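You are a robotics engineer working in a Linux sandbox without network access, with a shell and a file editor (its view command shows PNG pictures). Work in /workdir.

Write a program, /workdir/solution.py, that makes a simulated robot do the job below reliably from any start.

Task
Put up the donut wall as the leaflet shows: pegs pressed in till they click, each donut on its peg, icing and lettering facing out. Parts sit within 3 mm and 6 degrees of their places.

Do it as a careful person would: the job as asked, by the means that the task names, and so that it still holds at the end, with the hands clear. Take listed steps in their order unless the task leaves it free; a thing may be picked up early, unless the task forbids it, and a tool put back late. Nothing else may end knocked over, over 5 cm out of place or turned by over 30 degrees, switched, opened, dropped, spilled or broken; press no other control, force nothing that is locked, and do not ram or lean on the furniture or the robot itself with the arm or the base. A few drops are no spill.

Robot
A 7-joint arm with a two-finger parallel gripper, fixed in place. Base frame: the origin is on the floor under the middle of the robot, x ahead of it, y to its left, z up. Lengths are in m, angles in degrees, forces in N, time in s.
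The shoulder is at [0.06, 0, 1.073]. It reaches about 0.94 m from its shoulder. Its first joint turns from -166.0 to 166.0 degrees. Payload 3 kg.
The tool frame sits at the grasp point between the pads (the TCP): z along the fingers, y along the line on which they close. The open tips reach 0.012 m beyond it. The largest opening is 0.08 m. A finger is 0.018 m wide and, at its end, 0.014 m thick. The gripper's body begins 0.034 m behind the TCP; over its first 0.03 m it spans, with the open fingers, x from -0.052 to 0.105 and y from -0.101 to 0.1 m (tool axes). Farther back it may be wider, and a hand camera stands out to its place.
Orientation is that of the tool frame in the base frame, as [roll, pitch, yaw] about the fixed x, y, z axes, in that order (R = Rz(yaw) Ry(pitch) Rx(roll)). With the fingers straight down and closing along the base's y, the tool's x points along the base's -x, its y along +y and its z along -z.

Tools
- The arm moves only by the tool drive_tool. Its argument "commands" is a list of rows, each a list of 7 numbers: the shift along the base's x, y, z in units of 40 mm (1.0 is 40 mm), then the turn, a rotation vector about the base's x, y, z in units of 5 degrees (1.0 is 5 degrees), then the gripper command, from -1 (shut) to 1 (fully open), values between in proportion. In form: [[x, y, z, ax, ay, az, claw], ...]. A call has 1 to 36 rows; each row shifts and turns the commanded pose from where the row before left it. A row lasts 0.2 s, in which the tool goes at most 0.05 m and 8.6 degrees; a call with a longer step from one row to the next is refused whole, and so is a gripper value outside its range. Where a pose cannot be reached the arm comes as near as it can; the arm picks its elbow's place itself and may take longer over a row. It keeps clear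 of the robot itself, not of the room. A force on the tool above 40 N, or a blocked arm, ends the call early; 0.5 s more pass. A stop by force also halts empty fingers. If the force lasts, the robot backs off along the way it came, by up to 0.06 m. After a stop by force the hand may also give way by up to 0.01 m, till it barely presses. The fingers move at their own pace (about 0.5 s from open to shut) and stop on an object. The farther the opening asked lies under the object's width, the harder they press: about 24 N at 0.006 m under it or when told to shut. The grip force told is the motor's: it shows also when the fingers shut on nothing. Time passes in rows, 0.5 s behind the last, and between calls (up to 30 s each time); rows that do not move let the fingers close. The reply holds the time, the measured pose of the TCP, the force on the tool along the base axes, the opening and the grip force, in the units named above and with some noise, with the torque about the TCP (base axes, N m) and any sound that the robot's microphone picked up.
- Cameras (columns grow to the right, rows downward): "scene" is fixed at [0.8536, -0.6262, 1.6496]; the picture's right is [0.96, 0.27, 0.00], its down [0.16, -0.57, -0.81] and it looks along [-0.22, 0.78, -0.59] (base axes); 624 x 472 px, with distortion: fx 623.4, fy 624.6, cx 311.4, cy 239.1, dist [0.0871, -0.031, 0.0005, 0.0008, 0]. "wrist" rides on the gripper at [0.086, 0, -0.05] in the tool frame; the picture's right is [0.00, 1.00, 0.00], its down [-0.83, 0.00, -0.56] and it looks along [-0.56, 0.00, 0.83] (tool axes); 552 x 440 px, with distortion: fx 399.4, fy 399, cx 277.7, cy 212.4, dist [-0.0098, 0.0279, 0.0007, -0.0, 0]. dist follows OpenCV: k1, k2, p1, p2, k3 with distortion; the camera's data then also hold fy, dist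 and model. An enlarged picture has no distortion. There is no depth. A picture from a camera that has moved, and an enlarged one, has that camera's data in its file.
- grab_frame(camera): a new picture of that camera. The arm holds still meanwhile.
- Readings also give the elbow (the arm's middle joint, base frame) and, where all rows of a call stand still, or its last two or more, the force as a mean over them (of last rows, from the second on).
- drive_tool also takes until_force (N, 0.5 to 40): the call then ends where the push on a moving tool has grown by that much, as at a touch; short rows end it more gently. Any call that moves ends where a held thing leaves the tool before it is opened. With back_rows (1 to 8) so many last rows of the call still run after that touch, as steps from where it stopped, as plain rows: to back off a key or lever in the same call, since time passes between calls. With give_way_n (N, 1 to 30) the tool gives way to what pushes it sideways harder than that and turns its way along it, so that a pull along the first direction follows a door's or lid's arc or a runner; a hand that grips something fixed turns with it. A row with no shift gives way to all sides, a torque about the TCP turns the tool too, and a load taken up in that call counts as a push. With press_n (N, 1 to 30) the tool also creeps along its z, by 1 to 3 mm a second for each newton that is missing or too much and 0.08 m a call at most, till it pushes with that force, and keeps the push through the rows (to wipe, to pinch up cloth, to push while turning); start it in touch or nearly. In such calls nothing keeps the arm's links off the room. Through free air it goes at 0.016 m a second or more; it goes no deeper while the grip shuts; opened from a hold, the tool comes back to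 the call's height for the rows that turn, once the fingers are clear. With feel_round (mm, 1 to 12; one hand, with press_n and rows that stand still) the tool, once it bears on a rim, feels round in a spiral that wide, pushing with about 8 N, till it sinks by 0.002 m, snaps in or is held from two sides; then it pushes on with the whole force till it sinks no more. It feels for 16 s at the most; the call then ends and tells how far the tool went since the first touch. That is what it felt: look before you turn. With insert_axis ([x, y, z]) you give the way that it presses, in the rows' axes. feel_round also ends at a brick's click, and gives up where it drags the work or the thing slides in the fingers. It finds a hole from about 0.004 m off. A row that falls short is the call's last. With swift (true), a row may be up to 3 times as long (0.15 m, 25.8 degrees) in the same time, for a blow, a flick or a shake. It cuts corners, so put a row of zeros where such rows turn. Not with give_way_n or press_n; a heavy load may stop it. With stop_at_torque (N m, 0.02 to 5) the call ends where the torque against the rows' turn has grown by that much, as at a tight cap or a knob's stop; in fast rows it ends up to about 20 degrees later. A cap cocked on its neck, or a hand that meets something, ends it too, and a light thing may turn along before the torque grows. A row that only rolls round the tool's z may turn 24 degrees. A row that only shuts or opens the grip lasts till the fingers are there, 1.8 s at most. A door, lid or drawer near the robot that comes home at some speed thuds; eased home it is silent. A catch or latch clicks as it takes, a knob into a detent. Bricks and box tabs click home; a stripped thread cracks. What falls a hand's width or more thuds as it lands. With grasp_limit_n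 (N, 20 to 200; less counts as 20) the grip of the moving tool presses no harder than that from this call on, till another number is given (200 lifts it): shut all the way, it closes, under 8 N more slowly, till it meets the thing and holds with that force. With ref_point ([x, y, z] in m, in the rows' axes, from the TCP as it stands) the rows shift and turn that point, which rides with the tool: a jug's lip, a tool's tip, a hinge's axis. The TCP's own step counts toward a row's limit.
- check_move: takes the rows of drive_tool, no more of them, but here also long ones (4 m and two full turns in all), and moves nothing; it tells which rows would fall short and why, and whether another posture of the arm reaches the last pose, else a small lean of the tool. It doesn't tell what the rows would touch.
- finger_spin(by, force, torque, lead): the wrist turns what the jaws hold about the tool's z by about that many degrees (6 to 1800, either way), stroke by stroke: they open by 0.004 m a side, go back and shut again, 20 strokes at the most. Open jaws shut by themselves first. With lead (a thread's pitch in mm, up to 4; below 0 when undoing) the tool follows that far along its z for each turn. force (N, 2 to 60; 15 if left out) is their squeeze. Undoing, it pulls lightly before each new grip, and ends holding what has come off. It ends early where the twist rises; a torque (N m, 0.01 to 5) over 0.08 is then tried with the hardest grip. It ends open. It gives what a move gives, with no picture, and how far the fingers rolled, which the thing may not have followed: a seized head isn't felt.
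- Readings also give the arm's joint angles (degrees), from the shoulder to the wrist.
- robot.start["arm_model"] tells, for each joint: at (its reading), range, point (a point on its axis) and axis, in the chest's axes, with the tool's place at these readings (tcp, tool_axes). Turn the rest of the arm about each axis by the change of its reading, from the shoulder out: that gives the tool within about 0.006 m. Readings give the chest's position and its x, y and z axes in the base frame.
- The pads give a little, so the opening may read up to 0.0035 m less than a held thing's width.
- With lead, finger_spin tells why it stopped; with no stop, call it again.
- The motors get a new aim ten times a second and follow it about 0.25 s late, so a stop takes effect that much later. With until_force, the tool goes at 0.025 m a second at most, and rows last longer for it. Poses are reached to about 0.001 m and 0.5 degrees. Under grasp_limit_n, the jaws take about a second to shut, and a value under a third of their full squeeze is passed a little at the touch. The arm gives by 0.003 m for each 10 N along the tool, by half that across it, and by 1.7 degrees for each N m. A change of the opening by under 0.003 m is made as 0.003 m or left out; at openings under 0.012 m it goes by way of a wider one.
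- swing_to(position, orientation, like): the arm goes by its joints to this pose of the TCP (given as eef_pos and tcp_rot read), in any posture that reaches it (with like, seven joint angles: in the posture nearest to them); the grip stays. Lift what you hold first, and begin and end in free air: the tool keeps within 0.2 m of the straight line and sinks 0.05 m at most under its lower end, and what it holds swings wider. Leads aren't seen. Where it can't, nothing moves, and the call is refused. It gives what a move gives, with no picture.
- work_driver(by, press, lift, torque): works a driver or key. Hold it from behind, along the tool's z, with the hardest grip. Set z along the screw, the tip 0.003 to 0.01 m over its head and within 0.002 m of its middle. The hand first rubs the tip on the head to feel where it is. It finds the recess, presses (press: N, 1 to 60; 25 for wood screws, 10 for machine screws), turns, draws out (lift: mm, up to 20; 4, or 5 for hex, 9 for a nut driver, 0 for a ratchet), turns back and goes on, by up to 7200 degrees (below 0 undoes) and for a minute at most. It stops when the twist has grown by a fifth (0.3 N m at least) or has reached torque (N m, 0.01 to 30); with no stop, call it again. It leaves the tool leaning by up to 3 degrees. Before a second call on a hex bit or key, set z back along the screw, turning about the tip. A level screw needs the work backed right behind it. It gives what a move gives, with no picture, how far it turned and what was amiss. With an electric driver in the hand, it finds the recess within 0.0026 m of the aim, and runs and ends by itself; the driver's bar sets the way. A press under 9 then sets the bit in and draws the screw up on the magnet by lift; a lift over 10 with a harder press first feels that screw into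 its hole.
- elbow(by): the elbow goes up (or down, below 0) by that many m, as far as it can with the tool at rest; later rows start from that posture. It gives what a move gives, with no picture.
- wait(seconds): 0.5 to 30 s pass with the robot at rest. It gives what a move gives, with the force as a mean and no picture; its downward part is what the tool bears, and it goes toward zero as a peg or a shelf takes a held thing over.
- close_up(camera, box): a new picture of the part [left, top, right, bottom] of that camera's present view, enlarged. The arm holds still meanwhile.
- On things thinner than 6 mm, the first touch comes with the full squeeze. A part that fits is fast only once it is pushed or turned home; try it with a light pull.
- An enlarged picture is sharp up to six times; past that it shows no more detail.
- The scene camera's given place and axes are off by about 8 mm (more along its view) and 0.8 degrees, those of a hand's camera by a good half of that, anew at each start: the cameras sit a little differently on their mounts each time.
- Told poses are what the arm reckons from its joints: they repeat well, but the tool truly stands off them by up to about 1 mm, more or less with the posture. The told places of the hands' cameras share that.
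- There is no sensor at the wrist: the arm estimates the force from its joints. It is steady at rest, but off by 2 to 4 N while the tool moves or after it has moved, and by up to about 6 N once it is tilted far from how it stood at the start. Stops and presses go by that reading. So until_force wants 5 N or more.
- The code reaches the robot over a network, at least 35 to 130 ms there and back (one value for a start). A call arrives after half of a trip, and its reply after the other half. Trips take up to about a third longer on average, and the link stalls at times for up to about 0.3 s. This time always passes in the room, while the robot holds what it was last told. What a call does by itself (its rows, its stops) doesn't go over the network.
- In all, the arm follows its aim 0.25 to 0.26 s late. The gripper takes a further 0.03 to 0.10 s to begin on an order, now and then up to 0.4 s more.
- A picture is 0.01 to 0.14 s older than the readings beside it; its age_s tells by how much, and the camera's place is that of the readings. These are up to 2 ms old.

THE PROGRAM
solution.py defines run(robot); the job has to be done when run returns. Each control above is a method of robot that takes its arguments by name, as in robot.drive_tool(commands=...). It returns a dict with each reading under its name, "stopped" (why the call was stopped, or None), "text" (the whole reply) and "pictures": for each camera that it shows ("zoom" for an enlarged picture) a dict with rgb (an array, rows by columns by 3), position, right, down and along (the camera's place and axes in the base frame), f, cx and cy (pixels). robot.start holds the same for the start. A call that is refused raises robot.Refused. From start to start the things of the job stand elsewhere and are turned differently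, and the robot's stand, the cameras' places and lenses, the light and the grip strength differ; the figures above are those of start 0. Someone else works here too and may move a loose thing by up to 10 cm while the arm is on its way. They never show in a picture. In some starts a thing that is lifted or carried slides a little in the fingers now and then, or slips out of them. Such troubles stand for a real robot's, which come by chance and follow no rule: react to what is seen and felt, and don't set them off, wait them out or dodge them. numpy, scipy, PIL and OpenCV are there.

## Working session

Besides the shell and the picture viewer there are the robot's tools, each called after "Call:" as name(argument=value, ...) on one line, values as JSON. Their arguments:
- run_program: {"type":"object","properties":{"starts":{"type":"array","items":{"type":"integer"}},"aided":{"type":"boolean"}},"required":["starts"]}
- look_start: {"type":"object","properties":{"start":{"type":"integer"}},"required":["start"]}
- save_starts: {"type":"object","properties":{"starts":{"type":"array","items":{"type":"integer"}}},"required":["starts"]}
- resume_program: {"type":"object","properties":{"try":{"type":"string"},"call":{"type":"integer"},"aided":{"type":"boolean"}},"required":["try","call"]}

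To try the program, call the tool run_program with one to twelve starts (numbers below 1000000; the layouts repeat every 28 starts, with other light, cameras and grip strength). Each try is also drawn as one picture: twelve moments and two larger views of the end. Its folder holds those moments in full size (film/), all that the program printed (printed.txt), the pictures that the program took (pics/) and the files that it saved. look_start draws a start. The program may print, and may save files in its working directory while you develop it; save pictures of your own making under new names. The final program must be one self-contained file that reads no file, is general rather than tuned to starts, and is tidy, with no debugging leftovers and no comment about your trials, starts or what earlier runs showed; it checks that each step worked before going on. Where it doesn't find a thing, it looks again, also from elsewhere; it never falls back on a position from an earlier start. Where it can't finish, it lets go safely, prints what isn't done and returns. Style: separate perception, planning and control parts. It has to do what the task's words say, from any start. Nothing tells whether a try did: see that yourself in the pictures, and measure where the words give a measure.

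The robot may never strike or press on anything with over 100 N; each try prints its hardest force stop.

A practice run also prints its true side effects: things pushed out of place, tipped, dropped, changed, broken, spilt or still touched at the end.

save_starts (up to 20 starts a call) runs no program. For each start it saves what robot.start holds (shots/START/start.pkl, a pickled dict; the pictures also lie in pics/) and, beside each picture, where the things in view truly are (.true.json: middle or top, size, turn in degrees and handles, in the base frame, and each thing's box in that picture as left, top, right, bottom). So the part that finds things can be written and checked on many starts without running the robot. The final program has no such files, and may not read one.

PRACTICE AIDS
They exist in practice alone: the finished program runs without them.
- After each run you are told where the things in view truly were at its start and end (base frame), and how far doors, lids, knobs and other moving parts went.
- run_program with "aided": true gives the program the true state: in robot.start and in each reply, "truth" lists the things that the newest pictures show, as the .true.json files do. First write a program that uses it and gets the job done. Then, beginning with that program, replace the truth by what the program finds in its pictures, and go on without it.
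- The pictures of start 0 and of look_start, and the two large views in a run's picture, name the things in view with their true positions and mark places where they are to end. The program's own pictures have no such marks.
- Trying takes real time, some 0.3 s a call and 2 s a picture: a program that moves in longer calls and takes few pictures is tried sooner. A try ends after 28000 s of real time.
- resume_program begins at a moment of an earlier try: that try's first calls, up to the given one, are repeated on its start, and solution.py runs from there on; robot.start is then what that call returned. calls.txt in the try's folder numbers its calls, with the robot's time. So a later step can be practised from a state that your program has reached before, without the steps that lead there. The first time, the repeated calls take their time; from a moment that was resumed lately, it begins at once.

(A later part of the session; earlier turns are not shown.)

```bash
cd /workdir && cat src/c1_kin.py src/c2_grasps.py
```

```text
# ------------------------------------------------------------------------------------------------
# Planning: kinematics, clearance and routes
# ------------------------------------------------------------------------------------------------
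SHOULDER = np.array([0.06, 0, 1.073])
UPPER_ARM, FOREARM, HAND = np.array([[0.0825, 0, 0.316], [-0.0825, 0, 0.384], [-0.088, 0, 0.207]])
LIMITS = np.radians([[-164, 164], [-99, 99], [-164, 164], [6, 174], [-164, 164], [-33, 179], [-209, 119]])
JOINT_COST = np.array([1.0, 1.0, 0.8, 0.8, 0.6, 0.6, 0.4])
# Link (0 upper arm, 1 forearm, 2 its turning part, 3 wrist), place in the link, radius.
ARM_BALLS = [(0, (0, 0, 0.12), 0.07), (0, (0, 0, 0.22), 0.07), (0, (0.0825, 0.045, 0.316), 0.065),
             (0, (0.0825, -0.045, 0.316), 0.065), (1, (-0.0825, 0, 0.09), 0.065), (1, (-0.0825, 0, 0.16), 0.062),
             (2, (0, 0.06, -0.16), 0.045), (2, (0, 0.08, -0.11), 0.04), (2, (0, 0.08, -0.06), 0.042),
             (2, (0, 0.07, 0), 0.055), (3, (0, 0, 0), 0.052), (3, (-0.045, 0, 0), 0.05), (3, (-0.088, 0, -0.015), 0.05),
             (3, (-0.088, 0, 0.025), 0.048), (3, (-0.088, 0, 0.065), 0.046)]
HAND_BOXES = [Box.between(np.eye(4), low, high) for low, high in (
    ((-0.022, -0.102, -0.065), (0.022, 0.102, -0.034)), ((-0.031, -0.102, -0.105), (0.031, 0.102, -0.065)),
    ((-0.052, -0.017, -0.085), (-0.025, 0.017, -0.044)), ((0.025, -0.015, -0.112), (0.095, 0.015, -0.075)),
    ((0.071, -0.02, -0.082), (0.107, 0.02, -0.046)), ((-0.042, -0.042, -0.16), (0.042, 0.042, -0.105)))]


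def spin(angle, i, j):
    """Rotation matrices that turn axis i toward axis j."""
    result = np.zeros(np.shape(angle) + (3, 3))
    result[..., 3 - i - j, 3 - i - j] = 1
    result[..., i, i] = result[..., j, j] = np.cos(angle)
    result[..., j, i], result[..., i, j] = np.sin(angle), -np.sin(angle)
    return result


def about_z(angle):
    return spin(angle, 0, 1)


def about_y(angle):
    return spin(angle, 2, 0)


def forward(joints):
    """The tool's poses, and the rotation and origin of each link."""
    q = np.moveaxis(np.asarray(joints), -1, 0)
    upper = about_z(q[0]) @ about_y(q[1]) @ about_z(q[2])
    fore, elbow = upper @ about_y(q[3]), SHOULDER + upper @ UPPER_ARM
    roll, wrist = fore @ about_z(q[4]), elbow + fore @ FOREARM
    hand = roll @ about_y(q[5])
    tool = np.zeros(hand.shape[:-2] + (4, 4))
    tool[..., :3, :3], tool[..., :3, 3], tool[..., 3, 3] = hand @ about_z(q[6]), wrist + hand @ HAND, 1
    return tool, [(upper, SHOULDER), (fore, elbow), (roll, wrist), (hand, wrist)]


def leeway(joints):
    """How far the joints are from their limits, and the elbow from being straight."""
    return np.minimum(np.minimum(joints - LIMITS[:, 0], LIMITS[:, 1] - joints).min(-1), joints[..., 3] - 0.58)


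def postures(tool):
    """All postures that reach this pose of the tool, sampled along the last joint."""
    q7 = np.arange(*LIMITS[6], np.radians(2))
    hand = tool[:3, :3] @ about_z(-q7)
    reach = place(tool) - hand @ HAND - SHOULDER
    upper, fore = np.linalg.norm(UPPER_ARM), np.linalg.norm(FOREARM)
    bend = ((reach * reach).sum(1) - upper ** 2 - fore ** 2) / (2 * upper * fore)
    q4 = np.arccos(np.clip(bend, -1, 1)) + np.arctan2(*UPPER_ARM[::2]) - np.arctan2(*FOREARM[::2])
    in_fore, in_hand = about_y(-q4) @ UPPER_ARM + FOREARM, np.einsum("nji,nj->ni", hand, reach)
    sine = -in_hand[:, 1] / in_fore[:, 0]
    usable = (np.abs(bend) < 1) & (np.abs(sine) <= 1)
    q7, hand, q4, in_fore, in_hand, sine = (item[usable] for item in (q7, hand, q4, in_fore, in_hand, sine))
    found = []
    for q5 in (np.arcsin(sine), np.copysign(np.pi, sine) - np.arcsin(sine)):
        q6 = np.arctan2(in_fore[:, 0] * np.cos(q5), in_fore[:, 2]) - np.arctan2(in_hand[:, 0], in_hand[:, 2])
        q6 = (q6 + np.pi) % (2 * np.pi) - np.pi
        arm = hand @ about_y(-q6) @ about_z(-q5) @ about_y(-q4)
        for s in (1, -1):
            found.append(np.c_[np.arctan2(s * arm[:, 1, 2], s * arm[:, 0, 2]), s * np.arccos(arm[:, 2, 2].clip(-1, 1)),
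                               np.arctan2(s * arm[:, 2, 1], -s * arm[:, 2, 0]), q4, q5, q6, q7])
    found = np.vstack(found)
    return found[leeway(found) > 0.02]


def joint_distance(first, second):
    return np.linalg.norm((first - second) * JOINT_COST, axis=-1)


def stacked(boxes):
    return np.array([box.frame for box in boxes]), np.array([box.half for box in boxes])


def box_gaps(tools, carried, obstacles):
    """For each tool pose, a lower bound of the gap between the boxes that it carries and the obstacles."""
    (frames, own), (others, other) = stacked(carried), stacked(obstacles)
    frames = tools[:, None] @ frames
    back = frames[:, :, None, :3, :3].swapaxes(-1, -2)
    axes = back @ others[:, :3, :3]
    offset = (back @ (others[:, :3, 3] - frames[:, :, None, :3, 3])[..., None])[..., 0]
    own, size = own[:, None], np.abs(axes)
    gap = np.maximum((np.abs(offset) - own - (size * other[:, None]).sum(-1)).max(-1),
                     (np.abs((axes * offset[..., None]).sum(-2)) - other - (size * own[..., None]).sum(-2)).max(-1))
    for i, j in itertools.product(range(3), repeat=2):
        a, b, c, d = (i + 1) % 3, (i + 2) % 3, (j + 1) % 3, (j + 2) % 3
        across = (np.abs(offset[..., b] * axes[..., a, j] - offset[..., a] * axes[..., b, j])
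                  - own[..., a] * size[..., b, j] - own[..., b] * size[..., a, j]
                  - other[:, c] * size[..., i, d] - other[:, d] * size[..., i, c])
        length = np.sqrt(np.maximum(1 - axes[..., i, j] ** 2, 0))
        gap = np.where(length > 0.05, np.maximum(gap, across / np.maximum(length, 0.05)), gap)
    return gap.min((1, 2))


def arm_gaps(joints, obstacles):
    """For each posture, the gap between the arm's links and the obstacles or the arm's own column."""
    links = forward(joints)[1]
    balls = np.stack([links[link][1] + links[link][0] @ np.array(at) for link, at, _ in ARM_BALLS], 1)
    radii = np.array([radius for _, _, radius in ARM_BALLS])
    frames, half = stacked(obstacles)
    local = np.einsum("bji,nsbj->nsbi", frames[:, :3, :3], balls[:, :, None] - frames[:, :3, 3])
    room = np.linalg.norm(np.maximum(np.abs(local) - half, 0), axis=-1).min(-1) - radii
    above = np.maximum(balls[:, 6:, 2] - SHOULDER[2], 0)
    column = np.hypot(np.linalg.norm(balls[:, 6:, :2] - SHOULDER[:2], axis=-1), above) - radii[6:] - 0.1
    return np.minimum(room.min(1), column.min(1))


# A way to do something: the tool's poses in turn, how it holds a thing, and the posture to begin in.
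Option = collections.namedtuple("Option", "cost tools hold joints", defaults=(None, None))


class Room:
    """What the arm has to keep clear of: named lists of boxes."""

    def __init__(self):
        self.things = {"table": [Box.between(np.eye(4), (-2, -2, 0), (2, 2, TABLE_Z))],
                       "mast": [Box.between(np.eye(4), (-0.21, 0.11, 0), (-0.09, 0.23, 2))],
                       "unseen": [Box.between(np.eye(4), (-2, -2, 0), (2, 2, TABLE_Z + 0.23))]}

    def furnish(self, foot):
        """Enters the foot and what stands round it: the wall, the leaflet and the light-up letters."""
        leaflet = foot @ shift(0.085, 0, 0) @ turn(Y, 35)
        self.things.update(foot=[Box.on(foot, FOOT)], wall=[Box.between(foot, (0.32, -2, 0), (1, 2, 2))],
                           leaflet=[Box.between(leaflet, (0, -0.50, 0), (0.2, -0.02, 0.34))],
                           letters=[Box.between(foot, (-0.03, 0.55, 0), (0.1, 2, 0.045)),
                                    Box.between(foot, (0.0, 0.57, 0), (0.09, 2, 0.22))])

    def supposing(self, **changes):
        """The room as it would be after these changes."""
        room = Room()
        room.things = {**self.things, **changes}
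        return room

    def boxes(self, but=()):
        return [box for name, boxes in self.things.items() if name not in but for box in boxes]

    def hand_gap(self, tools, opening, load=(), but=()):
        return box_gaps(np.reshape(tools, (-1, 4, 4)), HAND_BOXES + finger_boxes(opening) + list(load), self.boxes(but))

    def gap(self, joints, opening, load, up=None):
        """The clearance of each posture; none where the tool's direction `up` leans too far."""
        tools = forward(joints)[0]
        own = Box.between(shift(SHOULDER), (-0.1, -0.1, -0.4), (0.1, 0.1, 0.1))
        carried = HAND_BOXES + finger_boxes(opening) + list(load)
        gap = np.minimum(box_gaps(tools, carried, self.boxes() + [own]), arm_gaps(joints, self.boxes()))
        return gap if up is None else np.where(tools[:, 2, :3] @ up > 0.85, gap, -1)

    def follow(self, tools, near=None):
        """The best posture from which the arm can run through these poses in turn, and its cost."""
        joints = cost = None
        for tool in reversed(tools):
            here = postures(tool)
            if not len(here):
                return None, np.inf
            gap = arm_gaps(here, self.boxes())
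            own = (8 * np.maximum(0.25 - leeway(here), 0) + 40 * np.maximum(0.04 - gap, 0)
                   + 4 * np.maximum(SHOULDER[2] + 0.05 - forward(here)[1][1][1][:, 2], 0))
            own[gap < 0.008] = np.inf
            if joints is not None:
                way = joint_distance(here[:, None], joints)
                own = np.maximum(own, (cost + np.where(way < 1.0, 0.3 * way, np.inf)).min(1))
            joints, cost = here, own
        if near is not None:
            cost = cost + 0.3 * joint_distance(joints, near)
        return (joints[np.argmin(cost)], cost.min()) if np.isfinite(cost.min()) else (None, np.inf)

    def choose(self, options, near, suits=lambda option: True):
        """The best of the options that suit, with the posture to begin it in, or None."""
        best, lowest = None, np.inf
        for option in sorted(options, key=lambda option: option.cost):
            if option.cost >= lowest:
                break
            joints, effort = self.follow(option.tools, near)
            if option.cost + effort < lowest and suits(option):
                best, lowest = option._replace(joints=joints), option.cost + effort
        return best

    def route(self, start, goal, held, random):
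        """Postures by which the arm gets to the goal with room to spare, or None. `held` is as for `gap`."""
        ends = np.array([start, goal])
        end_gaps = self.gap(ends, *held)

        def clear(first, second):
            way = np.linspace(first, second, 3 + int(joint_distance(first, second) / 0.04))
            need = np.minimum(0.035, (end_gaps - 0.004 + 0.08 * joint_distance(way[:, None], ends)).min(1))
            return (self.gap(way, *held) > need).all()

        if clear(start, goal):
            return [goal]
        nodes = list(ends)
        for end, rise, draw in itertools.product(ends, (0.06, 0.15, 0.28), (0, 0.2)):
            tool = forward(end)[0]
            higher = postures(shift(rise * Z + draw * (SHOULDER - place(tool))) @ tool)
            nodes += list(higher[np.argsort(joint_distance(higher, end))[:1]])
        for spread in (0.25, 0.5, 0.9):
            extra = start + random.random((200, 1)) * (goal - start) + spread * random.standard_normal((200, 7))
            extra = extra[leeway(extra) > 0.1]
            nodes += list(extra[self.gap(extra, *held) > 0.05][:40])
            lengths, passed = joint_distance(np.array(nodes)[:, None], np.array(nodes)) + 0.3, set()
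            for _ in range(120):
                before = shortest_path(lengths, directed=False, indices=1, return_predecessors=True)[1]
                path = [0]
                while path[-1] > 1 or len(path) == 1:
                    path.append(before[path[-1]])
                if path[-1] < 0:
                    break
                for a, b in zip(path, path[1:]):
                    if (a, b) not in passed and not clear(nodes[a], nodes[b]):
                        lengths[a, b] = lengths[b, a] = np.inf
                        break
                    passed.add((a, b))
                else:
                    return [nodes[k] for k in path[1:]]
        return None


# ------------------------------------------------------------------------------------------------
# Planning: views, grasps and ways into place
# ------------------------------------------------------------------------------------------------
LEVEL = pose(np.c_[Z, -Y, X])
PEG_GRIP = 0.008
ROCK = 2.0


def viewpoint(target, azimuth, elevation, distance, roll=0.0):
    """The tool pose from which the camera looks at the target, along this azimuth and so steeply down.

    With no roll the hand rides under the camera's far side; with a roll of 180, under its near side.
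    """
    along = bearing(azimuth) * np.cos(np.radians(elevation)) - Z * np.sin(np.radians(elevation))
    right = bearing(azimuth + 90)
    camera = pose(np.c_[right, np.cross(along, right), along], target - distance * along)
    return camera @ turn(Z, roll) @ inverse(CAMERA)


def downward(position, azimuth):
    """The tool pose with the fingers straight down and the camera toward this azimuth."""
    return pose(np.c_[bearing(azimuth), bearing(azimuth - 90), -Z], position)


def views(room, target, azimuths, elevations, distance):
    """Unblocked views of the target. Azimuths and elevations come in the order of preference."""
    options = [Option(0.12 * (i + j), [viewpoint(target, azimuth, elevation, distance, roll)])
               for i, azimuth in enumerate(azimuths) for j, elevation in enumerate(elevations) for roll in (0, 180)]
    gaps = room.hand_gap([option.tools[0] for option in options], 0.08)
    tall = [box for name in ("board", "leaflet") for box in room.things.get(name, []) if not box.holds(target, 0.02)]
    return [option for option, gap in zip(options, gaps)
            if gap > 0.02 and not any(box.hides(place(option.tools[0] @ CAMERA), target) for box in tall)]


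def grasps(room, thing, holds, opening, back, lift):
    """The ways to take a thing: from `back` behind the hold, then up by `lift`.

    `holds` are pairs of a cost and the tool's pose in the thing's frame. Tight ones cost more.
    """
    tools = np.array([thing @ hold for _, hold in holds])
    paths = [tools @ shift(0, 0, -back * share) for share in (1, 0.5, 0.2, 0)]
    gaps = np.min([room.hand_gap(path, opening, but=("unseen", "table")) for path in paths], 0)
    above = box_gaps(tools, HAND_BOXES + finger_boxes(opening), room.things["table"])
    return [Option(cost + 60 * max(0.012 - gap, 0), [start, tool, shift(0, 0, lift) @ tool], hold)
            for (cost, hold), start, tool, gap, height in zip(holds, paths[0], tools, gaps, above)
            if gap > 0.002 and height > 0.0008]


def edge_holds(height, offsets, tilts, skews=(0,)):
    """Holds from above on a thing that is thin along its x: off its middle, tilted in its plane, askew."""
    return [(12 * abs(offset) + 0.03 * abs(tilt) + 0.02 * abs(skew),
             downward((0, offset, height + 0.0002 * abs(tilt)), side + skew) @ turn(Y, tilt))
            for offset, side, tilt, skew in itertools.product(offsets, (90, -90), tilts, skews)]


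def round_holds(height, tilts=(0,)):
    """Holds from above on a round thing, from every side; tilted ones are shallower."""
    return [(0.06 * abs(tilt), downward((0, 0, 0), azimuth) @ turn(Y, tilt) @ shift(0, 0, -height - 0.00012 * abs(tilt)))
            for azimuth in range(0, 360, 15) for tilt in tilts]


BOARD_HOLDS = edge_holds(0.190, (0,), (0, 8, -8, 16, -16, 24, -24))
SIGN_HOLDS = edge_holds(0.033, (0, 0.02, -0.02), (0, 10, -10, 20, -20, 30, -30))
SIGN_FETCHES = edge_holds(0.028, (0, 0.025, -0.025, 0.045, -0.045), (0, 20, -20, 30, -30, 40, -40, 50), (0, 20, -20, 40, -40))
PEG_HOLDS = round_holds(-PEG_GRIP)
DONUT_HOLDS = round_holds(0.004)
DONUT_FETCHES = round_holds(0.004, (0, 12, -12, 24, -24, 36, -36, 48))


def board_boxes(board):
    return [Box.on(board, BOARD), Box.on(board @ shift(0, 0, BOARD[2]), TAB)]


def peg_box(peg):
    return Box.between(peg, (-PEG_RADIUS, -PEG_RADIUS, -PEG_BODY - PEG_TENON), (PEG_RADIUS, PEG_RADIUS, 0))


def donut_boxes(donut):
    """Three boxes that together are about the donut's size."""
    return [Box(donut @ turn(Z, angle), (2 * DONUT_RADIUS, 1.15 * DONUT_RADIUS, DONUT_HEIGHT)) for angle in (0, 60, 120)]


def on_wall(board, index, standoff, drop=0.0):
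    """The frame of a peg or donut this far out from a hole of the board; its x points up."""
    y, z = HOLES[index]
    return board @ pose(np.c_[Z, Y, -X], (-BOARD[0] / 2 - standoff, y, z - drop))


def upright_hold(hold):
    """The same hold on a round thing, with the thing's frame turned so that the camera is toward its x."""
    return turn(Z, -heading(hold[:, 0])) @ hold


def corner_first(side):
    """The board's poses, from its seat, that bring one corner into the slot and then the whole edge.

    The corner is drawn across the slot till it drops in, and along it to its end.
    """
    corner, rim = side * BOARD[1] / 2 * Y, SLOT[2]
    stages = [(-4, -6, 14, 4, 3), (-4, -6, -3, 4, 3), (5, -6, -3.5, 4, 3), (0, -6, -5, 4, 0), (0, -6, -10, 4, 0),
              (0, 3, -10, 4, 0), (0, 3, -11, 0, 0), (0, 1, -17, 0, 0)]
    return [shift(corner + np.array([x, side * y, z]) / 1000 + rim * Z) @ turn(Y, -lean) @ turn(X, -side * tilt) @ shift(-corner)
            for x, y, z, tilt, lean in stages]
```

```bash
cd /workdir && cat src/d1_arm.py src/d2_job.py
```

```text
# ------------------------------------------------------------------------------------------------
# Control: the arm
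# ------------------------------------------------------------------------------------------------
class Dropped(Trouble):
    """The held thing has left the fingers."""


class Arm:
    """Moves the robot and keeps track of its commanded pose, its grip and what it has heard."""

    def __init__(self, robot, room):
        self.robot, self.room = robot, room
        self.reading = robot.start
        self.aim = self.tool
        self.width = 0.08
        self.load, self.up = [], None
        self.mount, self.gain = np.eye(4), np.ones(3)
        self.clicked = False
        self.random = np.random.default_rng(0)

    @property
    def tool(self):
        rotation = Rotation.from_euler("xyz", self.reading["tcp_rot"], degrees=True)
        return pose(rotation.as_matrix(), self.reading["eef_pos"])

    @property
    def joints(self):
        return np.radians(self.reading["joint angles"])

    @property
    def force(self):
        return np.array(self.reading.get("mean force", self.reading["force"]))

    @property
    def opening(self):
        return self.reading["opening"]

    def _note(self, reading):
        self.reading = reading
        self.clicked |= any("heard" in line and ("snap" in line or "click" in line)
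                            for line in reading["text"].splitlines())
        if reading["stopped"]:
            self.aim = self.tool

    def _drive(self, steps, **options):
        """Runs rows of (shift, rotation vector). Returns whether all of them ran."""
        claw = float(np.clip(self.width / 0.04 - 1, -1, 1))
        rows = [[*map(float, way / 0.04), *map(float, twist / 5), claw] for way, twist in steps]
        for first in range(0, len(rows), 36):
            self._note(self.robot.drive_tool(commands=rows[first:first + 36], **options))
            if self.reading["stopped"]:
                return False
        return True

    def through(self, goals, speed=0.15, **options):
        """Moves the commanded pose in straight lines through the goals. Returns whether it got there."""
        steps = []
        for goal in goals:
            way, twist = difference(self.aim, goal)
            rows = max(np.linalg.norm(way) / (0.2 * speed), np.linalg.norm(twist) / min(7.0, 60 * speed))
            shares = np.ones(1 + int(rows)) if rows < 2 else np.r_[0.3, 0.7, np.ones(int(rows)), 0.6, 0.2]
            steps += [(way * share, twist * share) for share in shares / shares.sum()]
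            self.aim = goal
        return self._drive(steps, **options)

    def move(self, *goals, speed=0.15):
        """A move through free air, which has to arrive."""
        if not self.through(goals, speed) and "left the tool" in self.reading["stopped"]:
            self.through(goals[-1:], speed)
        distance, angle = apart(self.tool, goals[-1])
        if distance > 0.008 or angle > 4:
            self.aim = self.tool
            raise Trouble("the arm did not get to where it was sent")

    def arrive(self, goal, speed=0.08, point=(0, 0, 0), within=0.0005):
        """A move through free air that brings this point of the tool exactly to its place."""
        self.move(goal, speed=speed)
        for _ in range(3):
            miss = carry(goal, point) - carry(self.tool, point)
            if np.linalg.norm(miss) < within:
                break
            self.through([shift(miss) @ self.aim], speed)
        if apart(self.aim, self.tool)[0] > 0.002:
            self.aim = self.tool

    def press(self, newtons, axis, feel=None):
        """Pushes along the axis, if asked feeling round for a hole first."""
        options = {"feel_round": feel} if feel else {}
        self._drive([(np.zeros(3), np.zeros(3))] * 10, press_n=newtons, insert_axis=list(map(float, axis)), **options)
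        self.aim = self.tool

    def grip(self, width, **options):
        self.width = width
        self._drive([(np.zeros(3), np.zeros(3))], **options)

    def rest(self, seconds=0.5):
        self._note(self.robot.wait(seconds=seconds))

    def _swing(self, joints, splits=2):
        tool = forward(joints)[0]
        with warnings.catch_warnings():
            warnings.simplefilter("ignore")
            angles = Rotation.from_matrix(tool[:3, :3]).as_euler("xyz", degrees=True)
        try:
            reading = self.robot.swing_to(position=place(tool).tolist(), orientation=angles.tolist(),
                                          like=np.degrees(joints).tolist())
        except self.robot.Refused:
            return splits > 0 and self._swing((self.joints + joints) / 2, splits - 1) and self._swing(joints, splits - 1)
        self.aim = tool
        self._note(reading)
        return not reading["stopped"]

    def travel(self, goal):
        """Goes to a posture by a route that keeps clear of the room."""
        for _ in range(4):
            route = self.room.route(self.joints, goal, (self.opening, self.load, self.up), self.random)
            if route is None:
                continue
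            stops = [self.joints]
            for node in route:
                stops += list(np.linspace(stops[-1], node, 2 + int(joint_distance(stops[-1], node) / 1.3))[1:])
            if all(self._swing(stop) for stop in stops[1:]):
                return
        raise Trouble("found no way for the arm")

    def look(self):
        return Picture(self.robot.grab_frame(camera="wrist")["pictures"]["wrist"], self.mount, self.gain, self.opening)


# ------------------------------------------------------------------------------------------------
# Control: looking and handling
# ------------------------------------------------------------------------------------------------
SURVEY = {"left": (-0.05, 0.30), "right": (-0.08, -0.27), "front": (-0.15, 0.0), "behind": (0.12, 0.16),
          "far left": (-0.08, 0.46), "far right": (-0.15, -0.40)}
SCREENS = ("foot", "board", "board holder", "leaflet", "letters")


class Bench:
    """The table and what is known to be on it; finds things, takes them and puts them down."""

    def __init__(self, robot):
        self.room = Room()
        self.arm = Arm(robot, self.room)
        self.foot = None

    def look(self, but=()):
        """A picture in which the big things that are known, but for those named, count as hiding the view."""
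        picture = self.arm.look()
        picture.screens = [Box(box.frame, 2 * box.half + 0.006) for name in SCREENS if name not in but
                           for box in self.room.things.get(name, [])]
        return picture

    def begin(self, options, suits=lambda option: True):
        """Goes to the beginning of the best option, and returns that option or None."""
        option = self.room.choose(options, self.arm.joints, suits)
        if option:
            self.arm.travel(option.joints)
        return option

    def view(self, target, azimuths, elevations, distance, but=()):
        """A picture of the target from the handiest of these directions, or None."""
        for further in (0, 0.06, 0.14):
            if self.begin(views(self.room, target, azimuths, elevations, distance + further)):
                return self.look(but)
        return None

    def close_views(self, target, distance, elevations=(62, 72, 50), but=()):
        """Pictures of the target, each from another side."""
        outward = heading(target - SHOULDER)
        for side in (0, 70, -70):
            picture = self.view(target, outward + side + np.array([0, 25, -25, 50, -50]), elevations, distance, but)
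            if picture:
                yield picture

    def survey(self, first, but=(), everywhere=True):
        """Wide pictures of the table: of the parts named first, then of the others, then from other sides."""
        names = list(first) + [name for name in SURVEY if name not in first and everywhere]
        for side, distance in ((0, 0.52), (50, 0.42))[:1 + everywhere]:
            for name in names:
                target = carry(self.foot, (*SURVEY[name], 0))
                azimuths = heading(target - SHOULDER) + np.array([side, -side, side + 25, -side - 25])
                picture = self.view(target, azimuths, (78, 70, 62, 54), distance, but)
                if picture:
                    yield picture

    def on_table(self, thing):
        x, y, _ = carry(inverse(self.foot), place(thing))
        return -0.31 < x < 0.31 and -0.47 < y < 0.7

    def descend(self, tool, width):
        """Brings the open fingers round a thing; raises if they meet something on the way."""
        arm = self.arm
        arm.width = width
        arm.move(tool @ shift(0, 0, -0.03))
        if not arm.through([tool], 0.05, until_force=9):
            arm.move(arm.tool @ shift(0, 0, -0.04))
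            raise Trouble("the fingers met something")
        arm.arrive(tool)

    def hold(self, boxes, upright=False):
        """Notes that the things in these boxes are now in the hand."""
        back = inverse(self.arm.tool)
        self.arm.load, self.arm.up = [box.moved(back) for box in boxes], back[:3, 2] if upright else None

    def let_go(self, width, back):
        """Opens the fingers and draws the hand back along them."""
        self.arm.grip(width)
        self.arm.load, self.arm.up = [], None
        self.arm.move(self.arm.aim @ shift(0, 0, -back))

    def free_spot(self, radius):
        """A bare, handy part of the table with so much room round it."""
        spots = carry(self.foot, grid(np.r_[-0.24:-0.1:0.02], np.r_[-0.4:0.36:0.02], [0]))
        boxes = self.room.boxes(but=("table", "unseen"))
        for picture in self.survey(["front"]):
            best, lowest = None, np.inf
            for spot in spots[picture.shows(spots, rim=40)]:
                reach = np.linalg.norm((spot - SHOULDER)[:2])
                disc = spot + np.array([r * bearing(a) for r in np.arange(0, radius + 0.001, 0.01) for a in range(0, 360, 15)])
                _, warm, gold = picture.tones_at(disc)
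                bare = np.sum((np.abs(warm - 17) < 8) & (np.abs(gold + 2) < 10)) / len(disc)
                room = min(np.linalg.norm(np.maximum(np.abs(carry(inverse(b.frame), spot + 0.01 * Z)) - b.half, 0)) for b in boxes)
                cost = 10 * (1 - bare) + abs(reach - 0.52) - 3 * min(room - radius, 0.06)
                if bare > 0.97 and room > radius and 0.38 < reach < 0.72 and cost < lowest:
                    best, lowest = spot, cost
            if best is not None:
                return best
        raise Trouble("found no free spot on the table")

    def put_down(self, spot, hold, width):
        """Sets the held thing down with its frame's origin on the spot, turned as is handiest."""
        tools = [shift(spot) @ turn(Z, yaw) @ hold for yaw in range(0, 360, 20)]
        gaps = self.room.hand_gap(tools, width, self.arm.load, but=("table", "unseen"))
        option = self.begin([Option(20 * max(0.04 - gap, 0), [shift(0, 0, 0.06) @ tool, tool])
                             for tool, gap in zip(tools, gaps) if gap > 0.005])
        if not option:
            raise Trouble("found no way to put a thing down")
        self.arm.move(shift(0, 0, 0.012) @ option.tools[1])
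        self.arm.through([option.tools[1]], 0.05, until_force=6)
        self.let_go(width, 0.06)
        return option.tools[1] @ inverse(hold)


# ------------------------------------------------------------------------------------------------
# Control: the job
# ------------------------------------------------------------------------------------------------
class Job(Bench):
    """The leaflet's steps. Each raises Trouble if it did not work, and can then be tried again."""

    def __init__(self, robot):
        super().__init__(robot)
        self.board = self.sign = self.peg_holder = None
        self.standing_pegs, self.loose_donuts = [], []

    @property
    def seat(self):
        """Where the board stands in the foot."""
        return self.foot @ shift(SLOT_X, 0, FOOT[2] - SLOT[2])

    # The foot ------------------------------------------------------------------------------------
    def find_the_foot(self):
        arm = self.arm
        arm.move(shift(0, 0, max(1.15 - place(arm.tool)[2], 0)) @ arm.tool)
        for distance, azimuth in itertools.product((0.62, 0.48), (40, 5, 75, -25, 105, -55)):
            picture = self.view(SHOULDER * (1, 1, 0) + distance * bearing(azimuth) + TABLE_Z * Z, [azimuth], [74, 66], 0.58)
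            self.foot = picture and find_foot(picture)
            if self.foot is not None:
                arm.gain = white_balance([picture], self.foot)
                self.room.furnish(self.foot)
                self.first_picture = picture
                return
        raise Trouble("the marble foot was not found")

    def calibrate_camera(self):
        pictures, ahead = [self.first_picture], heading(self.foot[:, 0])
        target = carry(self.foot, FOOT[2] * Z)
        for azimuths, elevations, distance, roll in (((0,), (60, 52), 0.32, 0), ((-90, -65), (62, 70, 80), 0.28, 0),
                                                     ((0,), (70, 62, 54), 0.30, 180), ((90, 65), (62, 70, 80), 0.28, 0)):
            options = [Option(0.2 * (i + j) + 0.01 * abs(twist), [viewpoint(target, ahead + azimuth, elevation, distance, roll + twist)])
                       for i, azimuth in enumerate(azimuths) for j, elevation in enumerate(elevations) for twist in (0, -30, 30)]
            if self.begin([option for option in options if self.room.hand_gap(option.tools, 0.08)[0] > 0.02]):
                pictures.append(self.look(but=["foot"]))
        foot, mount, support = calibrate(pictures, self.foot)
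        if support < 0.75 or len(pictures) < 3:
            self.find_the_foot()
            raise Trouble("the camera could not be calibrated on the foot")
        self.arm.mount, self.arm.gain = mount, white_balance(pictures, foot)
        self.note_foot(foot)

    def note_foot(self, foot):
        self.foot = standing(*place(foot)[:2], heading(foot[:, 0]))
        self.room.things["foot"] = [Box.on(self.foot, FOOT)]

    # The board -----------------------------------------------------------------------------------
    def find_the_board(self):
        for picture in self.survey(["left"], but=["board", "board holder"]):
            board = find_board(picture)
            if board is not None:
                self.note_board(board)
                self.room.things["unseen"] = [Box.between(np.eye(4), (-2, -2, 0), (2, 2, TABLE_Z + 0.06))]
                return
        raise Trouble("the board was not found")

    def note_board(self, board):
        self.board = board
        self.room.things.update({"board": board_boxes(board), "board holder": [Box.on(board @ shift(0, 0, -0.008), BOARD_HOLDER)]})

    def board_grasps(self):
        return grasps(self.room, self.board, BOARD_HOLDS, 0.05, 0.06, 0.05)

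    def board_way(self, hold):
        """The options for bringing the board so held into the slot, by either corner."""
< truncated lines 313-351 >
...stage in stages[1:]:
            if not arm.through([stage], 0.02, until_force=14):
                break
        else:
            arm.through([shift(0, 0, -0.005) @ self.seat @ hold], 0.02, until_force=8)
        miss = place(inverse(self.seat) @ arm.tool @ inverse(hold))
        print("board miss", miss * 1000)
        if miss[2] > 0.008:
            raise Trouble("the board did not go into the slot")
        self.let_go(0.05, 0.06)
        self.board = self.seat
        self.room.things["board"] = board_boxes(self.seat)

    # The sign ------------------------------------------------------------------------------------
    def find_the_sign(self, everywhere=True):
        """Finds the sign and which way it faces. Returns whether that worked."""
        for sign in itertools.chain([self.sign], map(find_sign, self.survey(["left", "behind", "front"], everywhere=everywhere))):
            if sign is None or not self.on_table(sign):
                continue
            self.note_sign(sign)
            across = heading(sign[:, 0]) + (180 if sign[:2, 0] @ (place(sign) - SHOULDER)[:2] < 0 else 0)
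            for sides in ([0, 180, 30, -30, 150, -150], [180, 45, -45, 135, -135]):
                picture = self.view(carry(sign, 0.02 * Z), across + np.array(sides), (55, 65, 42), 0.22)
                close = picture and find_sign(picture)
                facing = None if close is None else lettering(picture, close)
                if facing is not None:
                    self.note_sign(facing)
                    return True
        self.note_sign(None)
        return False

    def note_sign(self, sign):
        self.sign = sign
        self.room.things["sign"] = [] if sign is None else [Box.on(sign, SIGN)]

    def sign_way(self, hold):
        place_on_tab = self.seat @ shift(0, 0, BOARD[2])
        return [Option(0, [shift(0, 0, rise) @ place_on_tab @ hold for rise in (0.04, 0)])]

    def sign_grasp(self, room):
        """The grasp that takes the sign straight to its tab in that room, or None."""
        return room.choose(grasps(room, self.sign, SIGN_HOLDS, 0.05, 0.06, 0.05), self.arm.joints,
                           lambda option: room.choose(self.sign_way(option.hold), None))

    def take_sign(self, option):
        """Returns the hold in which the sign ends up."""
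        arm = self.arm
        arm.travel(option.joints)
        sign, support, _ = fit([self.look()], sign_outline, self.sign, [0.003, 0.003, 0, 0, 0, 1], 0.005)
        print("sign refit", support, place(inverse(self.sign) @ sign) * 1000)
        if support < 0.5:
            raise Trouble("the sign is not where it was")
        skew = (heading(option.hold[:, 1]) + 90) % 180 - 90
        self.descend(sign @ option.hold, 0.05 if abs(skew) < 1 else 0.075)
        arm.grip(0, grasp_limit_n=200)
        if abs(arm.opening - SIGN[0]) > 0.004:
            self.let_go(0.075, 0.06)
            raise Trouble("the fingers missed the sign")
        pivot = shift(place(option.hold))
        sign = sign @ pivot @ turn(Z, skew) @ inverse(pivot)
        hold = inverse(sign) @ arm.tool
        self.note_sign(None)
        self.hold([Box.on(sign, SIGN)], upright=True)
        self.look()
        arm.move(shift(0, 0, 0.05) @ arm.aim, speed=0.1)
        return hold

    def fetch_sign(self):
        """Brings the sign to a handier spot, if it can be reached at all."""
        if not self.room.choose(grasps(self.room, self.sign, SIGN_FETCHES, 0.075, 0.06, 0.05), None):
            return
        spot = self.free_spot(0.07)
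        hold = self.take_sign(self.room.choose(grasps(self.room, self.sign, SIGN_FETCHES, 0.075, 0.06, 0.05), self.arm.joints))
        self.note_sign(self.put_down(spot, hold, 0.05))

    def ready_sign(self):
        """Fetches the sign beforehand if the board, once it is up, would be in the way."""
        if self.find_the_sign(everywhere=False) and not self.sign_grasp(self.room.supposing(board=board_boxes(self.seat))):
            self.fetch_sign()

    def put_up_sign(self):
        arm = self.arm
        if not self.find_the_sign():
            raise Trouble("the sign was not found")
        option = self.sign_grasp(self.room)
        if not option:
            self.fetch_sign()
            raise Trouble("the sign is out of reach")
        hold = self.take_sign(option)
        above, seated = self.begin(self.sign_way(hold)).tools
        self.look()
        arm.arrive(shift(0, 0, TAB[2] + 0.005) @ seated)
        arm.through([shift(0, 0, -0.004) @ seated], 0.02, until_force=7)
        miss = place(inverse(self.seat) @ arm.tool @ inverse(hold)) - BOARD[2] * Z
        print("sign miss", miss * 1000)
        if miss[2] > 0.006:
            arm.press(8, -Z, feel=3)
            miss = place(inverse(self.seat) @ arm.tool @ inverse(hold)) - BOARD[2] * Z
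            print("sign miss after feel", miss * 1000)
        self.let_go(0.05, 0.06)
        self.room.things["board"].append(Box.on(self.seat @ shift(0, 0, BOARD[2]), SIGN))

    def check_wall(self):
        """Measures how the board stands."""
        picture = self.view(carry(self.seat, 0.13 * Z), heading(self.foot[:, 0]) + np.array([0, 15, -15]), (50, 58, 42), 0.34,
                            but=["board", "foot"])
        picture.screens += self.room.things["board"][2:]
        board, support, _ = fit([picture], board_outline, self.seat, [0.0003, 0.001, 0, 0, 2, 0.2], 0.008)
        print("wall", support, *(part.round(4) for part in difference(np.eye(4), inverse(self.seat) @ board)))
        self.board = board

    # The pegs ------------------------------------------------------------------------------------
    def find_the_pegs(self):
        for holder in itertools.chain([self.peg_holder], map(find_peg_holder, self.survey(["left", "front"]))):
            if holder is None or not self.on_table(holder):
                continue
            for picture in itertools.islice(self.close_views(carry(holder, 0.03 * Z), 0.25), 2):
                close = find_peg_holder(picture)
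                if close is not None:
                    seats = [close @ shift(seat) for seat in PEG_SEATS]
                    self.peg_holder = close
                    self.note_pegs([seat for seat in seats if shows_peg(picture, seat) is not False])
                    return
        raise Trouble("the pegs were not found")

    def note_pegs(self, pegs):
        self.standing_pegs = pegs
        self.room.things["pegs"] = [Box.on(self.peg_holder, PEG_HOLDER)] + [peg_box(peg) for peg in pegs]
        self.room.things["unseen"] = [Box.between(np.eye(4), (-2, -2, 0), (2, 2, TABLE_Z + 0.022))]

    def take_peg(self):
        arm = self.arm
        if not self.standing_pegs:
            self.find_the_pegs()
        options = []
        for peg in self.standing_pegs:
            in_the_way = 8 * carry(inverse(self.foot), place(peg))[1]
            options += [option._replace(cost=option.cost + in_the_way, hold=(peg, option.hold))
                        for option in grasps(self.room, peg, PEG_HOLDS, 0.03, 0.055, 0.03)]
        option = self.begin(options)
        if not option:
            raise Trouble("no peg is within reach")
        guess, hold = option.hold
        peg = fit_peg([self.look()], guess)
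        if peg is None:
            self.standing_pegs = []
            raise Trouble("the peg is not where it was")
        peg = shift(place(peg) - place(guess)) @ guess
        self.descend(peg @ hold, 0.03)
        arm.grip(0)
        if abs(arm.opening - 2 * PEG_RADIUS) > 0.004:
            self.let_go(0.03, 0.06)
            self.standing_pegs = []
            raise Trouble("the fingers missed the peg")
        self.note_pegs([other for other in self.standing_pegs if other is not guess])
        self.hold([peg_box(peg)])
        hold = upright_hold(inverse(peg) @ arm.tool)
        self.look()
        arm.move(shift(0, 0, 0.02) @ arm.aim, speed=0.04)
        arm.move(shift(0, 0, 0.045) @ arm.aim)
        return hold

    def press_peg(self, index):
        arm = self.arm
        hold = self.take_peg()
        rocked = self.seat @ turn(Y, ROCK)
        before, near, touching, home = (on_wall(rocked, index, PEG_BODY + out) @ hold
                                        for out in (0.06, PEG_TENON + 0.014, PEG_TENON - 0.001, 0))
        if not self.begin([Option(0, [before, home])]):
            raise Trouble("the hole is out of reach")
        self.look()
        arm.arrive(near)
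        arm.clicked = False
        arm.through([touching], 0.02)
        axis = rocked[:3, 0]
        arm.press(8, axis, feel=3)
        for newtons in (10, 13):
            if not arm.clicked:
                arm.press(newtons, axis)
        print("peg", index, arm.clicked, (place(inverse(home) @ arm.tool) * 1000).round(1))
        arm.through([shift(-0.002 * axis) @ arm.tool], 0.02)
        self.let_go(0.03, 0.08)
        self.look()
        self.room.things.setdefault("hung", []).append(peg_box(on_wall(self.seat, index, PEG_BODY)))

    # The donuts ----------------------------------------------------------------------------------
    def note_donuts(self, picture):
        """Takes in the loose donuts that the picture shows, and forgets those that it shows to be gone."""
        seen = [(colour, donut) for colour, donut in find_donuts(picture) if self.on_table(donut)]
        kept = [(colour, donut) for colour, donut in self.loose_donuts
                if all(apart(donut, other)[0] > 0.035 for _, other in seen)
                and not (picture.shows(carry(donut, grid([-0.03, 0.03], [-0.03, 0.03], [0]))).all() and face_of(picture, donut) != colour)]
        self.loose_donuts = seen + kept
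        self.room.things["donuts"] = [box for _, donut in self.loose_donuts for box in donut_boxes(donut)]
        return seen

    def find_a_donut(self, colour):
        """A loose donut of this colour as two close pictures show it, and one of the pictures."""
        surveys = self.survey(["right", "front"])
        for _ in range(20):
            known = [donut for icing, donut in self.loose_donuts if icing == colour]
            if not known:
                picture = next(surveys, None)
                if picture is None:
                    break
                self.note_donuts(picture)
                continue
            guess = min(known, key=lambda donut: apart(donut, shift(SHOULDER))[0])
            pictures = []
            for picture in itertools.islice(self.close_views(place(guess), 0.16, (60, 50, 70, 40)), 2):
                near = [donut for icing, donut in self.note_donuts(picture) if icing == colour and apart(donut, guess)[0] < 0.012]
                if not near:
                    break
                pictures.append(picture)
                guess = near[0]
            else:
                donut, support = fit_donut(pictures, guess, colour)
                print("donut", colour, support, place(donut).round(4), np.degrees(np.arccos(donut[2, 2])).round(1))
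                if support > 0.4:
                    return along_axis(Z if donut[2, 2] > np.cos(np.radians(4.5)) else donut[:3, 2], place(donut)), pictures[0]
        raise Trouble(f"no {colour} donut was found")

    def donut_grasps(self, donut, picture, holds):
        """Grasps of the donut; those that bring a fingertip down on anything but bare table cost more."""
        others = [box for _, other in self.loose_donuts if apart(other, donut)[0] > 0.02 for box in donut_boxes(other)]
        options = []
        for option in grasps(self.room.supposing(donuts=others), donut, holds, 0.07, 0.06, 0.06):
            tips = carry(option.tools[1], grid([-0.011, 0, 0.011], [-0.052, -0.04, -0.03, 0.03, 0.04, 0.052], [0.012]))
            _, warm, _ = picture.tones_at(tips * (1, 1, 0) + (TABLE_Z + 0.007) * Z)
            on_slate = tips[:, 2].min() < TABLE_Z + 0.008 and donut[2, 2] > 0.999
            options.append(option._replace(cost=option.cost + 12 * on_slate * np.mean(warm < 8)))
        return options

    def take_donut(self, colour, donut, option):
        arm = self.arm
        arm.travel(option.joints)
        picture = self.look()
        again, support = fit_donut([picture], donut, colour)
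        if support < 0.4 or apart(again, donut)[0] > 0.005 or face_of(picture, again) != colour:
            self.note_donuts(picture)
            raise Trouble("the donut is not where it was")
        self.descend(option.tools[1], 0.07)
        arm.grip(0.058)
        arm.grip(0.050)
        self.loose_donuts = [(icing, other) for icing, other in self.loose_donuts if apart(other, donut)[0] > 0.02]
        self.room.things["donuts"] = [box for _, other in self.loose_donuts for box in donut_boxes(other)]
        self.hold(donut_boxes(donut))
        hold = upright_hold(inverse(donut) @ arm.tool)
        self.look()
        arm.move(shift(0, 0, 0.06) @ arm.aim, speed=0.1)
        return hold

    def hang_donut(self, index):
        arm, colour = self.arm, ICINGS[index]
        donut, picture = self.find_a_donut(colour)
        option = self.room.choose(self.donut_grasps(donut, picture, DONUT_HOLDS), arm.joints)
        if not option:
            spot = self.free_spot(0.045)
            option = self.room.choose(self.donut_grasps(donut, picture, DONUT_FETCHES), arm.joints)
            if option:
                hold = self.take_donut(colour, donut, option)
                self.loose_donuts.append((colour, self.put_down(spot + 0.0115 * Z, hold, 0.07)))
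            raise Trouble("the donut is out of reach")
        hold = self.take_donut(colour, donut, option)
        before, near, home = (on_wall(self.board, index, out, 0.001) @ hold for out in (0.085, 0.058, DONUT_STANDOFF))
        if not self.begin([Option(0, [before, home])]):
            raise Trouble("the peg is out of reach")
        self.look()
        arm.arrive(near)
        arm.arrive(home, speed=0.04)
        arm.arrive(shift(0, 0, -0.0015) @ home, speed=0.02)
        self.look()
        self.let_go(0.064, 0.08)
        self.look()
        self.room.things["hung"] += donut_boxes(on_wall(self.board, index, DONUT_STANDOFF))

    # The whole -----------------------------------------------------------------------------------
    def attempt(self, step, *arguments):
        for tries_left in range(5, -1, -1):
            try:
                return step(*arguments)
            except Trouble as trouble:
                print(f"{step.__name__}{arguments}: {trouble}")
                if not tries_left or self.arm.load:
                    raise

    def do(self):
        for step in (self.find_the_foot, self.find_the_board, self.calibrate_camera, self.ready_sign, self.put_up_board,
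                     self.put_up_sign, self.check_wall):
            self.attempt(step)
        for index in (0, 1, 2, 5, 4, 3):
            self.attempt(self.press_peg, index)
        self.check_wall()
        for index in range(6):
            self.attempt(self.hang_donut, index)
        self.check_wall()
```

```bash
cd /workdir && sed -n 172,228p src/d2_job.py && cat dev/dbg.py dev/run_dev.py dev/lib.py dev/show.py dev/inhand.py dev/data.py && ls runs
```

```text
                return
        raise Trouble("the board was not found")

    def note_board(self, board):
        self.board = board
        self.room.things.update({"board": board_boxes(board), "board holder": [Box.on(board @ shift(0, 0, -0.008), BOARD_HOLDER)]})

    def board_grasps(self):
        return grasps(self.room, self.board, BOARD_HOLDS, 0.05, 0.06, 0.05)

    def board_way(self, hold):
        """The options for bringing the board so held into the slot, by either corner."""
        return [Option(0, [self.seat @ stage @ hold for stage in [shift(0, 0, 0.03) @ corner_first(side)[0], np.eye(4)]], side)
                for side in (1, -1)]

    def take_board(self):
        arm = self.arm
        picture = self.view(carry(self.board, 0.12 * Z), heading(self.board[:, 0]) + np.array([0, -25, 25, -45, 45]),
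                            (50, 60), 0.36, but=["board", "board holder"])
        board = picture and find_board(picture)
        if board is None:
            self.find_the_board()
            raise Trouble("the board is not where it was")
        self.note_board(board)
        later = self.room.supposing(board=[])
        option = self.begin(self.board_grasps(), lambda option: later.choose(self.board_way(option.hold), None))
        if not option:
            raise Trouble("the board is out of reach")
        self.look()
        self.descend(option.tools[1], 0.05)
        arm.grip(0)
        if abs(arm.opening - BOARD[0]) > 0.004:
            self.let_go(0.05, 0.06)
            raise Trouble("the fingers missed the board")
        hold = inverse(board) @ arm.tool
        self.hold(self.room.things.pop("board"), upright=True)
        self.look()
        arm.move(shift(0, 0, 0.05) @ arm.aim, speed=0.08)
        return hold

    def put_up_board(self):
        arm = self.arm
        hold = self.take_board()
        option = self.begin(self.board_way(hold))
        picture = self.look(but=["foot"])
        picture.screens += [Box(arm.tool @ box.frame, 2 * box.half + 0.004) for box in arm.load]
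        foot, support, _ = fit([picture], foot_outline, self.foot, [0.003, 0.003, 0.001, 0, 0, 0.3], 0.005)
        print("foot refit", support, place(inverse(self.foot) @ foot) * 1000)
        stages = [self.seat @ stage @ hold for stage in corner_first(option.hold)]
        arm.arrive(stages[0])
        for stage in stages[1:]:
            if not arm.through([stage], 0.02, until_force=14):
                break
        else:
            arm.through([shift(0, 0, -0.005) @ self.seat @ hold], 0.02, until_force=8)
        miss = place(inverse(self.seat) @ arm.tool @ inverse(hold))
        print("board miss", miss * 1000)
import json, io, contextlib
class Spy:
    """wraps the robot: keeps truth and an index of pictures"""
    def __init__(s,robot):
        s._r=robot; s.start=robot.start; s.Refused=robot.Refused; s.n=0; s.index=[]; s.truth=list(robot.start.get('truth',[])); s.tag=''; s.last=robot.start; s.pics=0
    def __getattr__(s,name):
        f=getattr(s._r,name)
        def call(**kw):
            s.n+=1
            try: r=f(**kw)
            except s.Refused as e: s.log('%d REFUSED %s %s'%(s.n,name,e)); raise
            if 'eef_pos' in r:
                s.last=r
                extra=[l for l in r['text'].splitlines() if l.startswith(('heard','the tool went'))]
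                s.log('%d %s %s t %.0f p %s F %s op %.4f g %.1f q %s %s %s'%(s.n,name,{k:v for k,v in kw.items() if k not in('commands','position','orientation','like','insert_axis')} or '',r['time'],r['eef_pos'],r['force'],r['opening'],r['grip_force'],np.round(r['joint angles']).astype(int).tolist(),(r['stopped'] or '')[:70],extra or ''))
            if r.get('pictures'):
                s.truth=r.get('truth',[]); s.pics+=1
                s.index.append(dict(n=s.n,tag=s.where(),kind=list(r['pictures'])[0],opening=s.last['opening'],truth=s.truth,mount=s.arm.mount.tolist(),gain=np.array(s.arm.gain).tolist()))
                json.dump(s.index,open('index.json','w'))
                s.log('%d PIC #%d %s'%(s.n,s.pics-1,s.where()))
            return r
        return call
    arm=None
    def where(s):
        import traceback
        return '>'.join(f.name+(':%d'%f.lineno)*0 for f in traceback.extract_stack() if f.name not in('call','where','look','run','<module>','<lambda>','attempt','do') and 'solution' in f.filename)
    def log(s,t):
        with open('log.txt','a') as f: f.write(t+'\n')
    def things(s,name): return [t for t in s.truth if name in t['name']]
def run(robot):
    robot=Spy(robot); job=Job(robot); robot.arm=job.arm
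    import builtins
    globals()['print']=lambda *a: robot.log('## '+' '.join(str(x) for x in a))
    np.set_printoptions(precision=4,suppress=True)
    try: job.do()
    except Exception as e:
        import traceback; robot.log('## FAIL '+traceback.format_exc()); builtins.print('FAIL',repr(e))
    json.dump(dict(foot=job.foot.tolist()),open('state.json','w'))
import sys, json, glob, os, pickle, time
exec(''.join(open(f).read() for f in sorted(glob.glob('/workdir/src/[a-c]*.py'))))
np.set_printoptions(precision=4,suppress=True,linewidth=180)
def raw(path):
    j=json.load(open(path[:-4]+'.json')); j['rgb']=cv2.imread(path)[:,:,::-1].copy(); return j
def save(n,im):
    im=np.clip(im,0,255).astype(np.uint8); cv2.imwrite(n,im[:,:,::-1] if im.ndim==3 else im)
def tile(ims,n):
    ims=[np.clip(i if i.ndim==3 else np.dstack([i]*3),0,255).astype(np.uint8) for i in ims]
    h=max(i.shape[0] for i in ims); w=max(i.shape[1] for i in ims); o=[]
    for i in ims:
        c=np.zeros((h,w,3),np.uint8); c[:i.shape[0],:i.shape[1]]=i; o.append(c)
    while len(o)%n: o.append(o[0]*0)
    return np.vstack([np.hstack(o[k:k+n]) for k in range(0,len(o),n)])
def label(im,t):
    im=np.ascontiguousarray(np.clip(im,0,255).astype(np.uint8)); cv2.putText(im,str(t),(3,13),0,0.45,(255,255,0),1); return im
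def P(path,mount=np.eye(4),opening=0.08,gain=np.ones(3)):
    p=Picture(raw(path),mount,gain,opening); return p
def draw(pic,outline,frame,im=None,col=(0,255,0),k=1):
    im=cv2.resize(pic.rgb,None,fx=k,fy=k,interpolation=cv2.INTER_CUBIC).clip(0,255).astype(np.uint8) if im is None else im
    pts=carry(frame,outline(carry(inverse(frame),pic.eye))[:,0]); pts=pts[pic.shows(pts)]
    for u in pic.project(pts): cv2.circle(im,tuple(int(round(c*16)) for c in (u+0.5)*k-0.5),10,col,-1,cv2.LINE_AA,4)
    return im
def shots(run):
    idx=json.load(open(run+'/index.json')); fs=sorted(f for f in glob.glob(run+'/pics/*.png') if not os.path.basename(f).startswith('000'))
    fs=fs[-len(idx):]
    for i,f in zip(idx,fs): i['file']=f
    return idx
def pic_of(i,mount=None,gain=None): return P(i['file'],np.array(i['mount']) if mount is None else mount,i['opening'],np.array(i.get('gain',np.ones(3))) if gain is None else gain)
exec(open('/workdir/dev/lib.py').read())
# usage: show.py ncols scale tagregex runs...
import re
n=int(sys.argv[1]); k=float(sys.argv[2]); ims=[]
for r in sys.argv[4:]:
    for j,i in enumerate(shots(r)):
        if re.search(sys.argv[3],i['tag']+'/'+i['kind']+'#%d$'%j): ims.append(label(cv2.resize(raw(i['file'])['rgb'],None,fx=k,fy=k,interpolation=cv2.INTER_AREA),r.split('start')[-1]+' #%d '%j+i['tag']))
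save('dev/g.png',tile(ims,n))
exec(open('/workdir/dev/lib.py').read())
# usage: inhand.py name tagregex run : truth of the nearest thing in the tool frame
import re
for r in sys.argv[3:]:
  for j,i in enumerate(shots(r)):
    if re.search(sys.argv[2],i['tag']):
        s=json.load(open(i['file'][:-4]+'.json')); u,_,v=np.linalg.svd(np.c_[s['right'],s['down'],s['along']]); tool=pose(u@v,s['position'])@inverse(CAMERA)
        T=[t for t in i['truth'] if sys.argv[1] in t['name']]
        if T:
            t=min(T,key=lambda t:np.linalg.norm(t['centre']-place(tool))); l=carry(inverse(tool),t['centre'])*1000
            if np.linalg.norm(l)<130: print(j,i['tag'],l.round(1),'tilt',t['tilt'],'yaw',t['yaw'],'tool tilt %.1f'%np.degrees(np.arccos(-tool[2,2])),'op',i['opening'])
exec(open('/workdir/dev/lib.py').read())
RUNS=sorted([r for r in glob.glob('/workdir/runs/01[45]_start*') if os.path.exists(r+'/cal.json')],key=lambda r:int(r.split('start')[-1]))
class Run:
    def __init__(s,r):
        s.r=r; s.n=int(r.split('start')[-1]); c=json.load(open(r+'/cal.json')); s.mount=np.array(c['mount']); s.foot=np.array(c['foot']); s.idx=shots(r)
        s.things=json.load(open(r+'/truth.json'))['things']; s.gain=np.ones(3)
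        s.gain=white_balance(s.pics('cal'),s.foot)
    def pics(s,tag):
        out=[]
        for i in s.idx:
            if i['tag'].startswith(tag) and (i['tag']==tag or i['tag'][len(tag):].isdigit()):
                p=pic_of(i,s.mount,s.gain); p.truth=i['truth']; out.append(p)
        return out
    def get(s,name,truth=None): return [t for t in (truth or s.things) if name in t['name']]
    def board(s):
        b=s.get('peg board')[0]; B=standing(*b['centre'][:2],b['yaw']+90,0.748)
        return B if B[:3,0]@s.foot[:3,1]>0 else B@turn(Z,180)
    def sign(s,truth=None):
        b=s.get('sign',truth)
        return standing(*b[0]['centre'][:2],b[0]['yaw']+90) if b else None
    def holder(s):
        b=s.get('peg holder'); b=b[0]; return standing(*b['centre'][:2],b['yaw']+(90 if b['size'][0]>b['size'][1] else 0))
R=[Run(r) for r in RUNS]
def err(A,B,sym=False):
    if A is None: return '        None        '
    if B is None: return '      no truth      '
    D=inverse(B)@A; y=heading(D[:,0]); y=(y+90)%180-90 if sym else y
    return '%5.1f %5.1f %4.1f %4.1f'%(*(place(D)*1000),y)
def crop(im,c,k,h=130,w=130):
    im=np.pad(im,((h,h),(w,w),(0,0))); x,y=int(c[0]*k),int(c[1]*k); x=min(max(x,0),im.shape[1]-2*w); y=min(max(y,0),im.shape[0]-2*h); return im[y:y+2*h,x:x+2*w]
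002_start1
004_start16
005_start16
006_start16
007_start16
008_start16
009_start16
010_start16
011_start16
012_start16
013_start0
013_start1
013_start2
013_start3
013_start4
013_start5
013_start6
013_start7
013_start8
013_start9
014_start5
014_start8
015_start10
015_start11
015_start12
015_start13
015_start14
015_start15
015_start17
015_start18
015_start19
015_start20
015_start21
015_start22
016_start12
```

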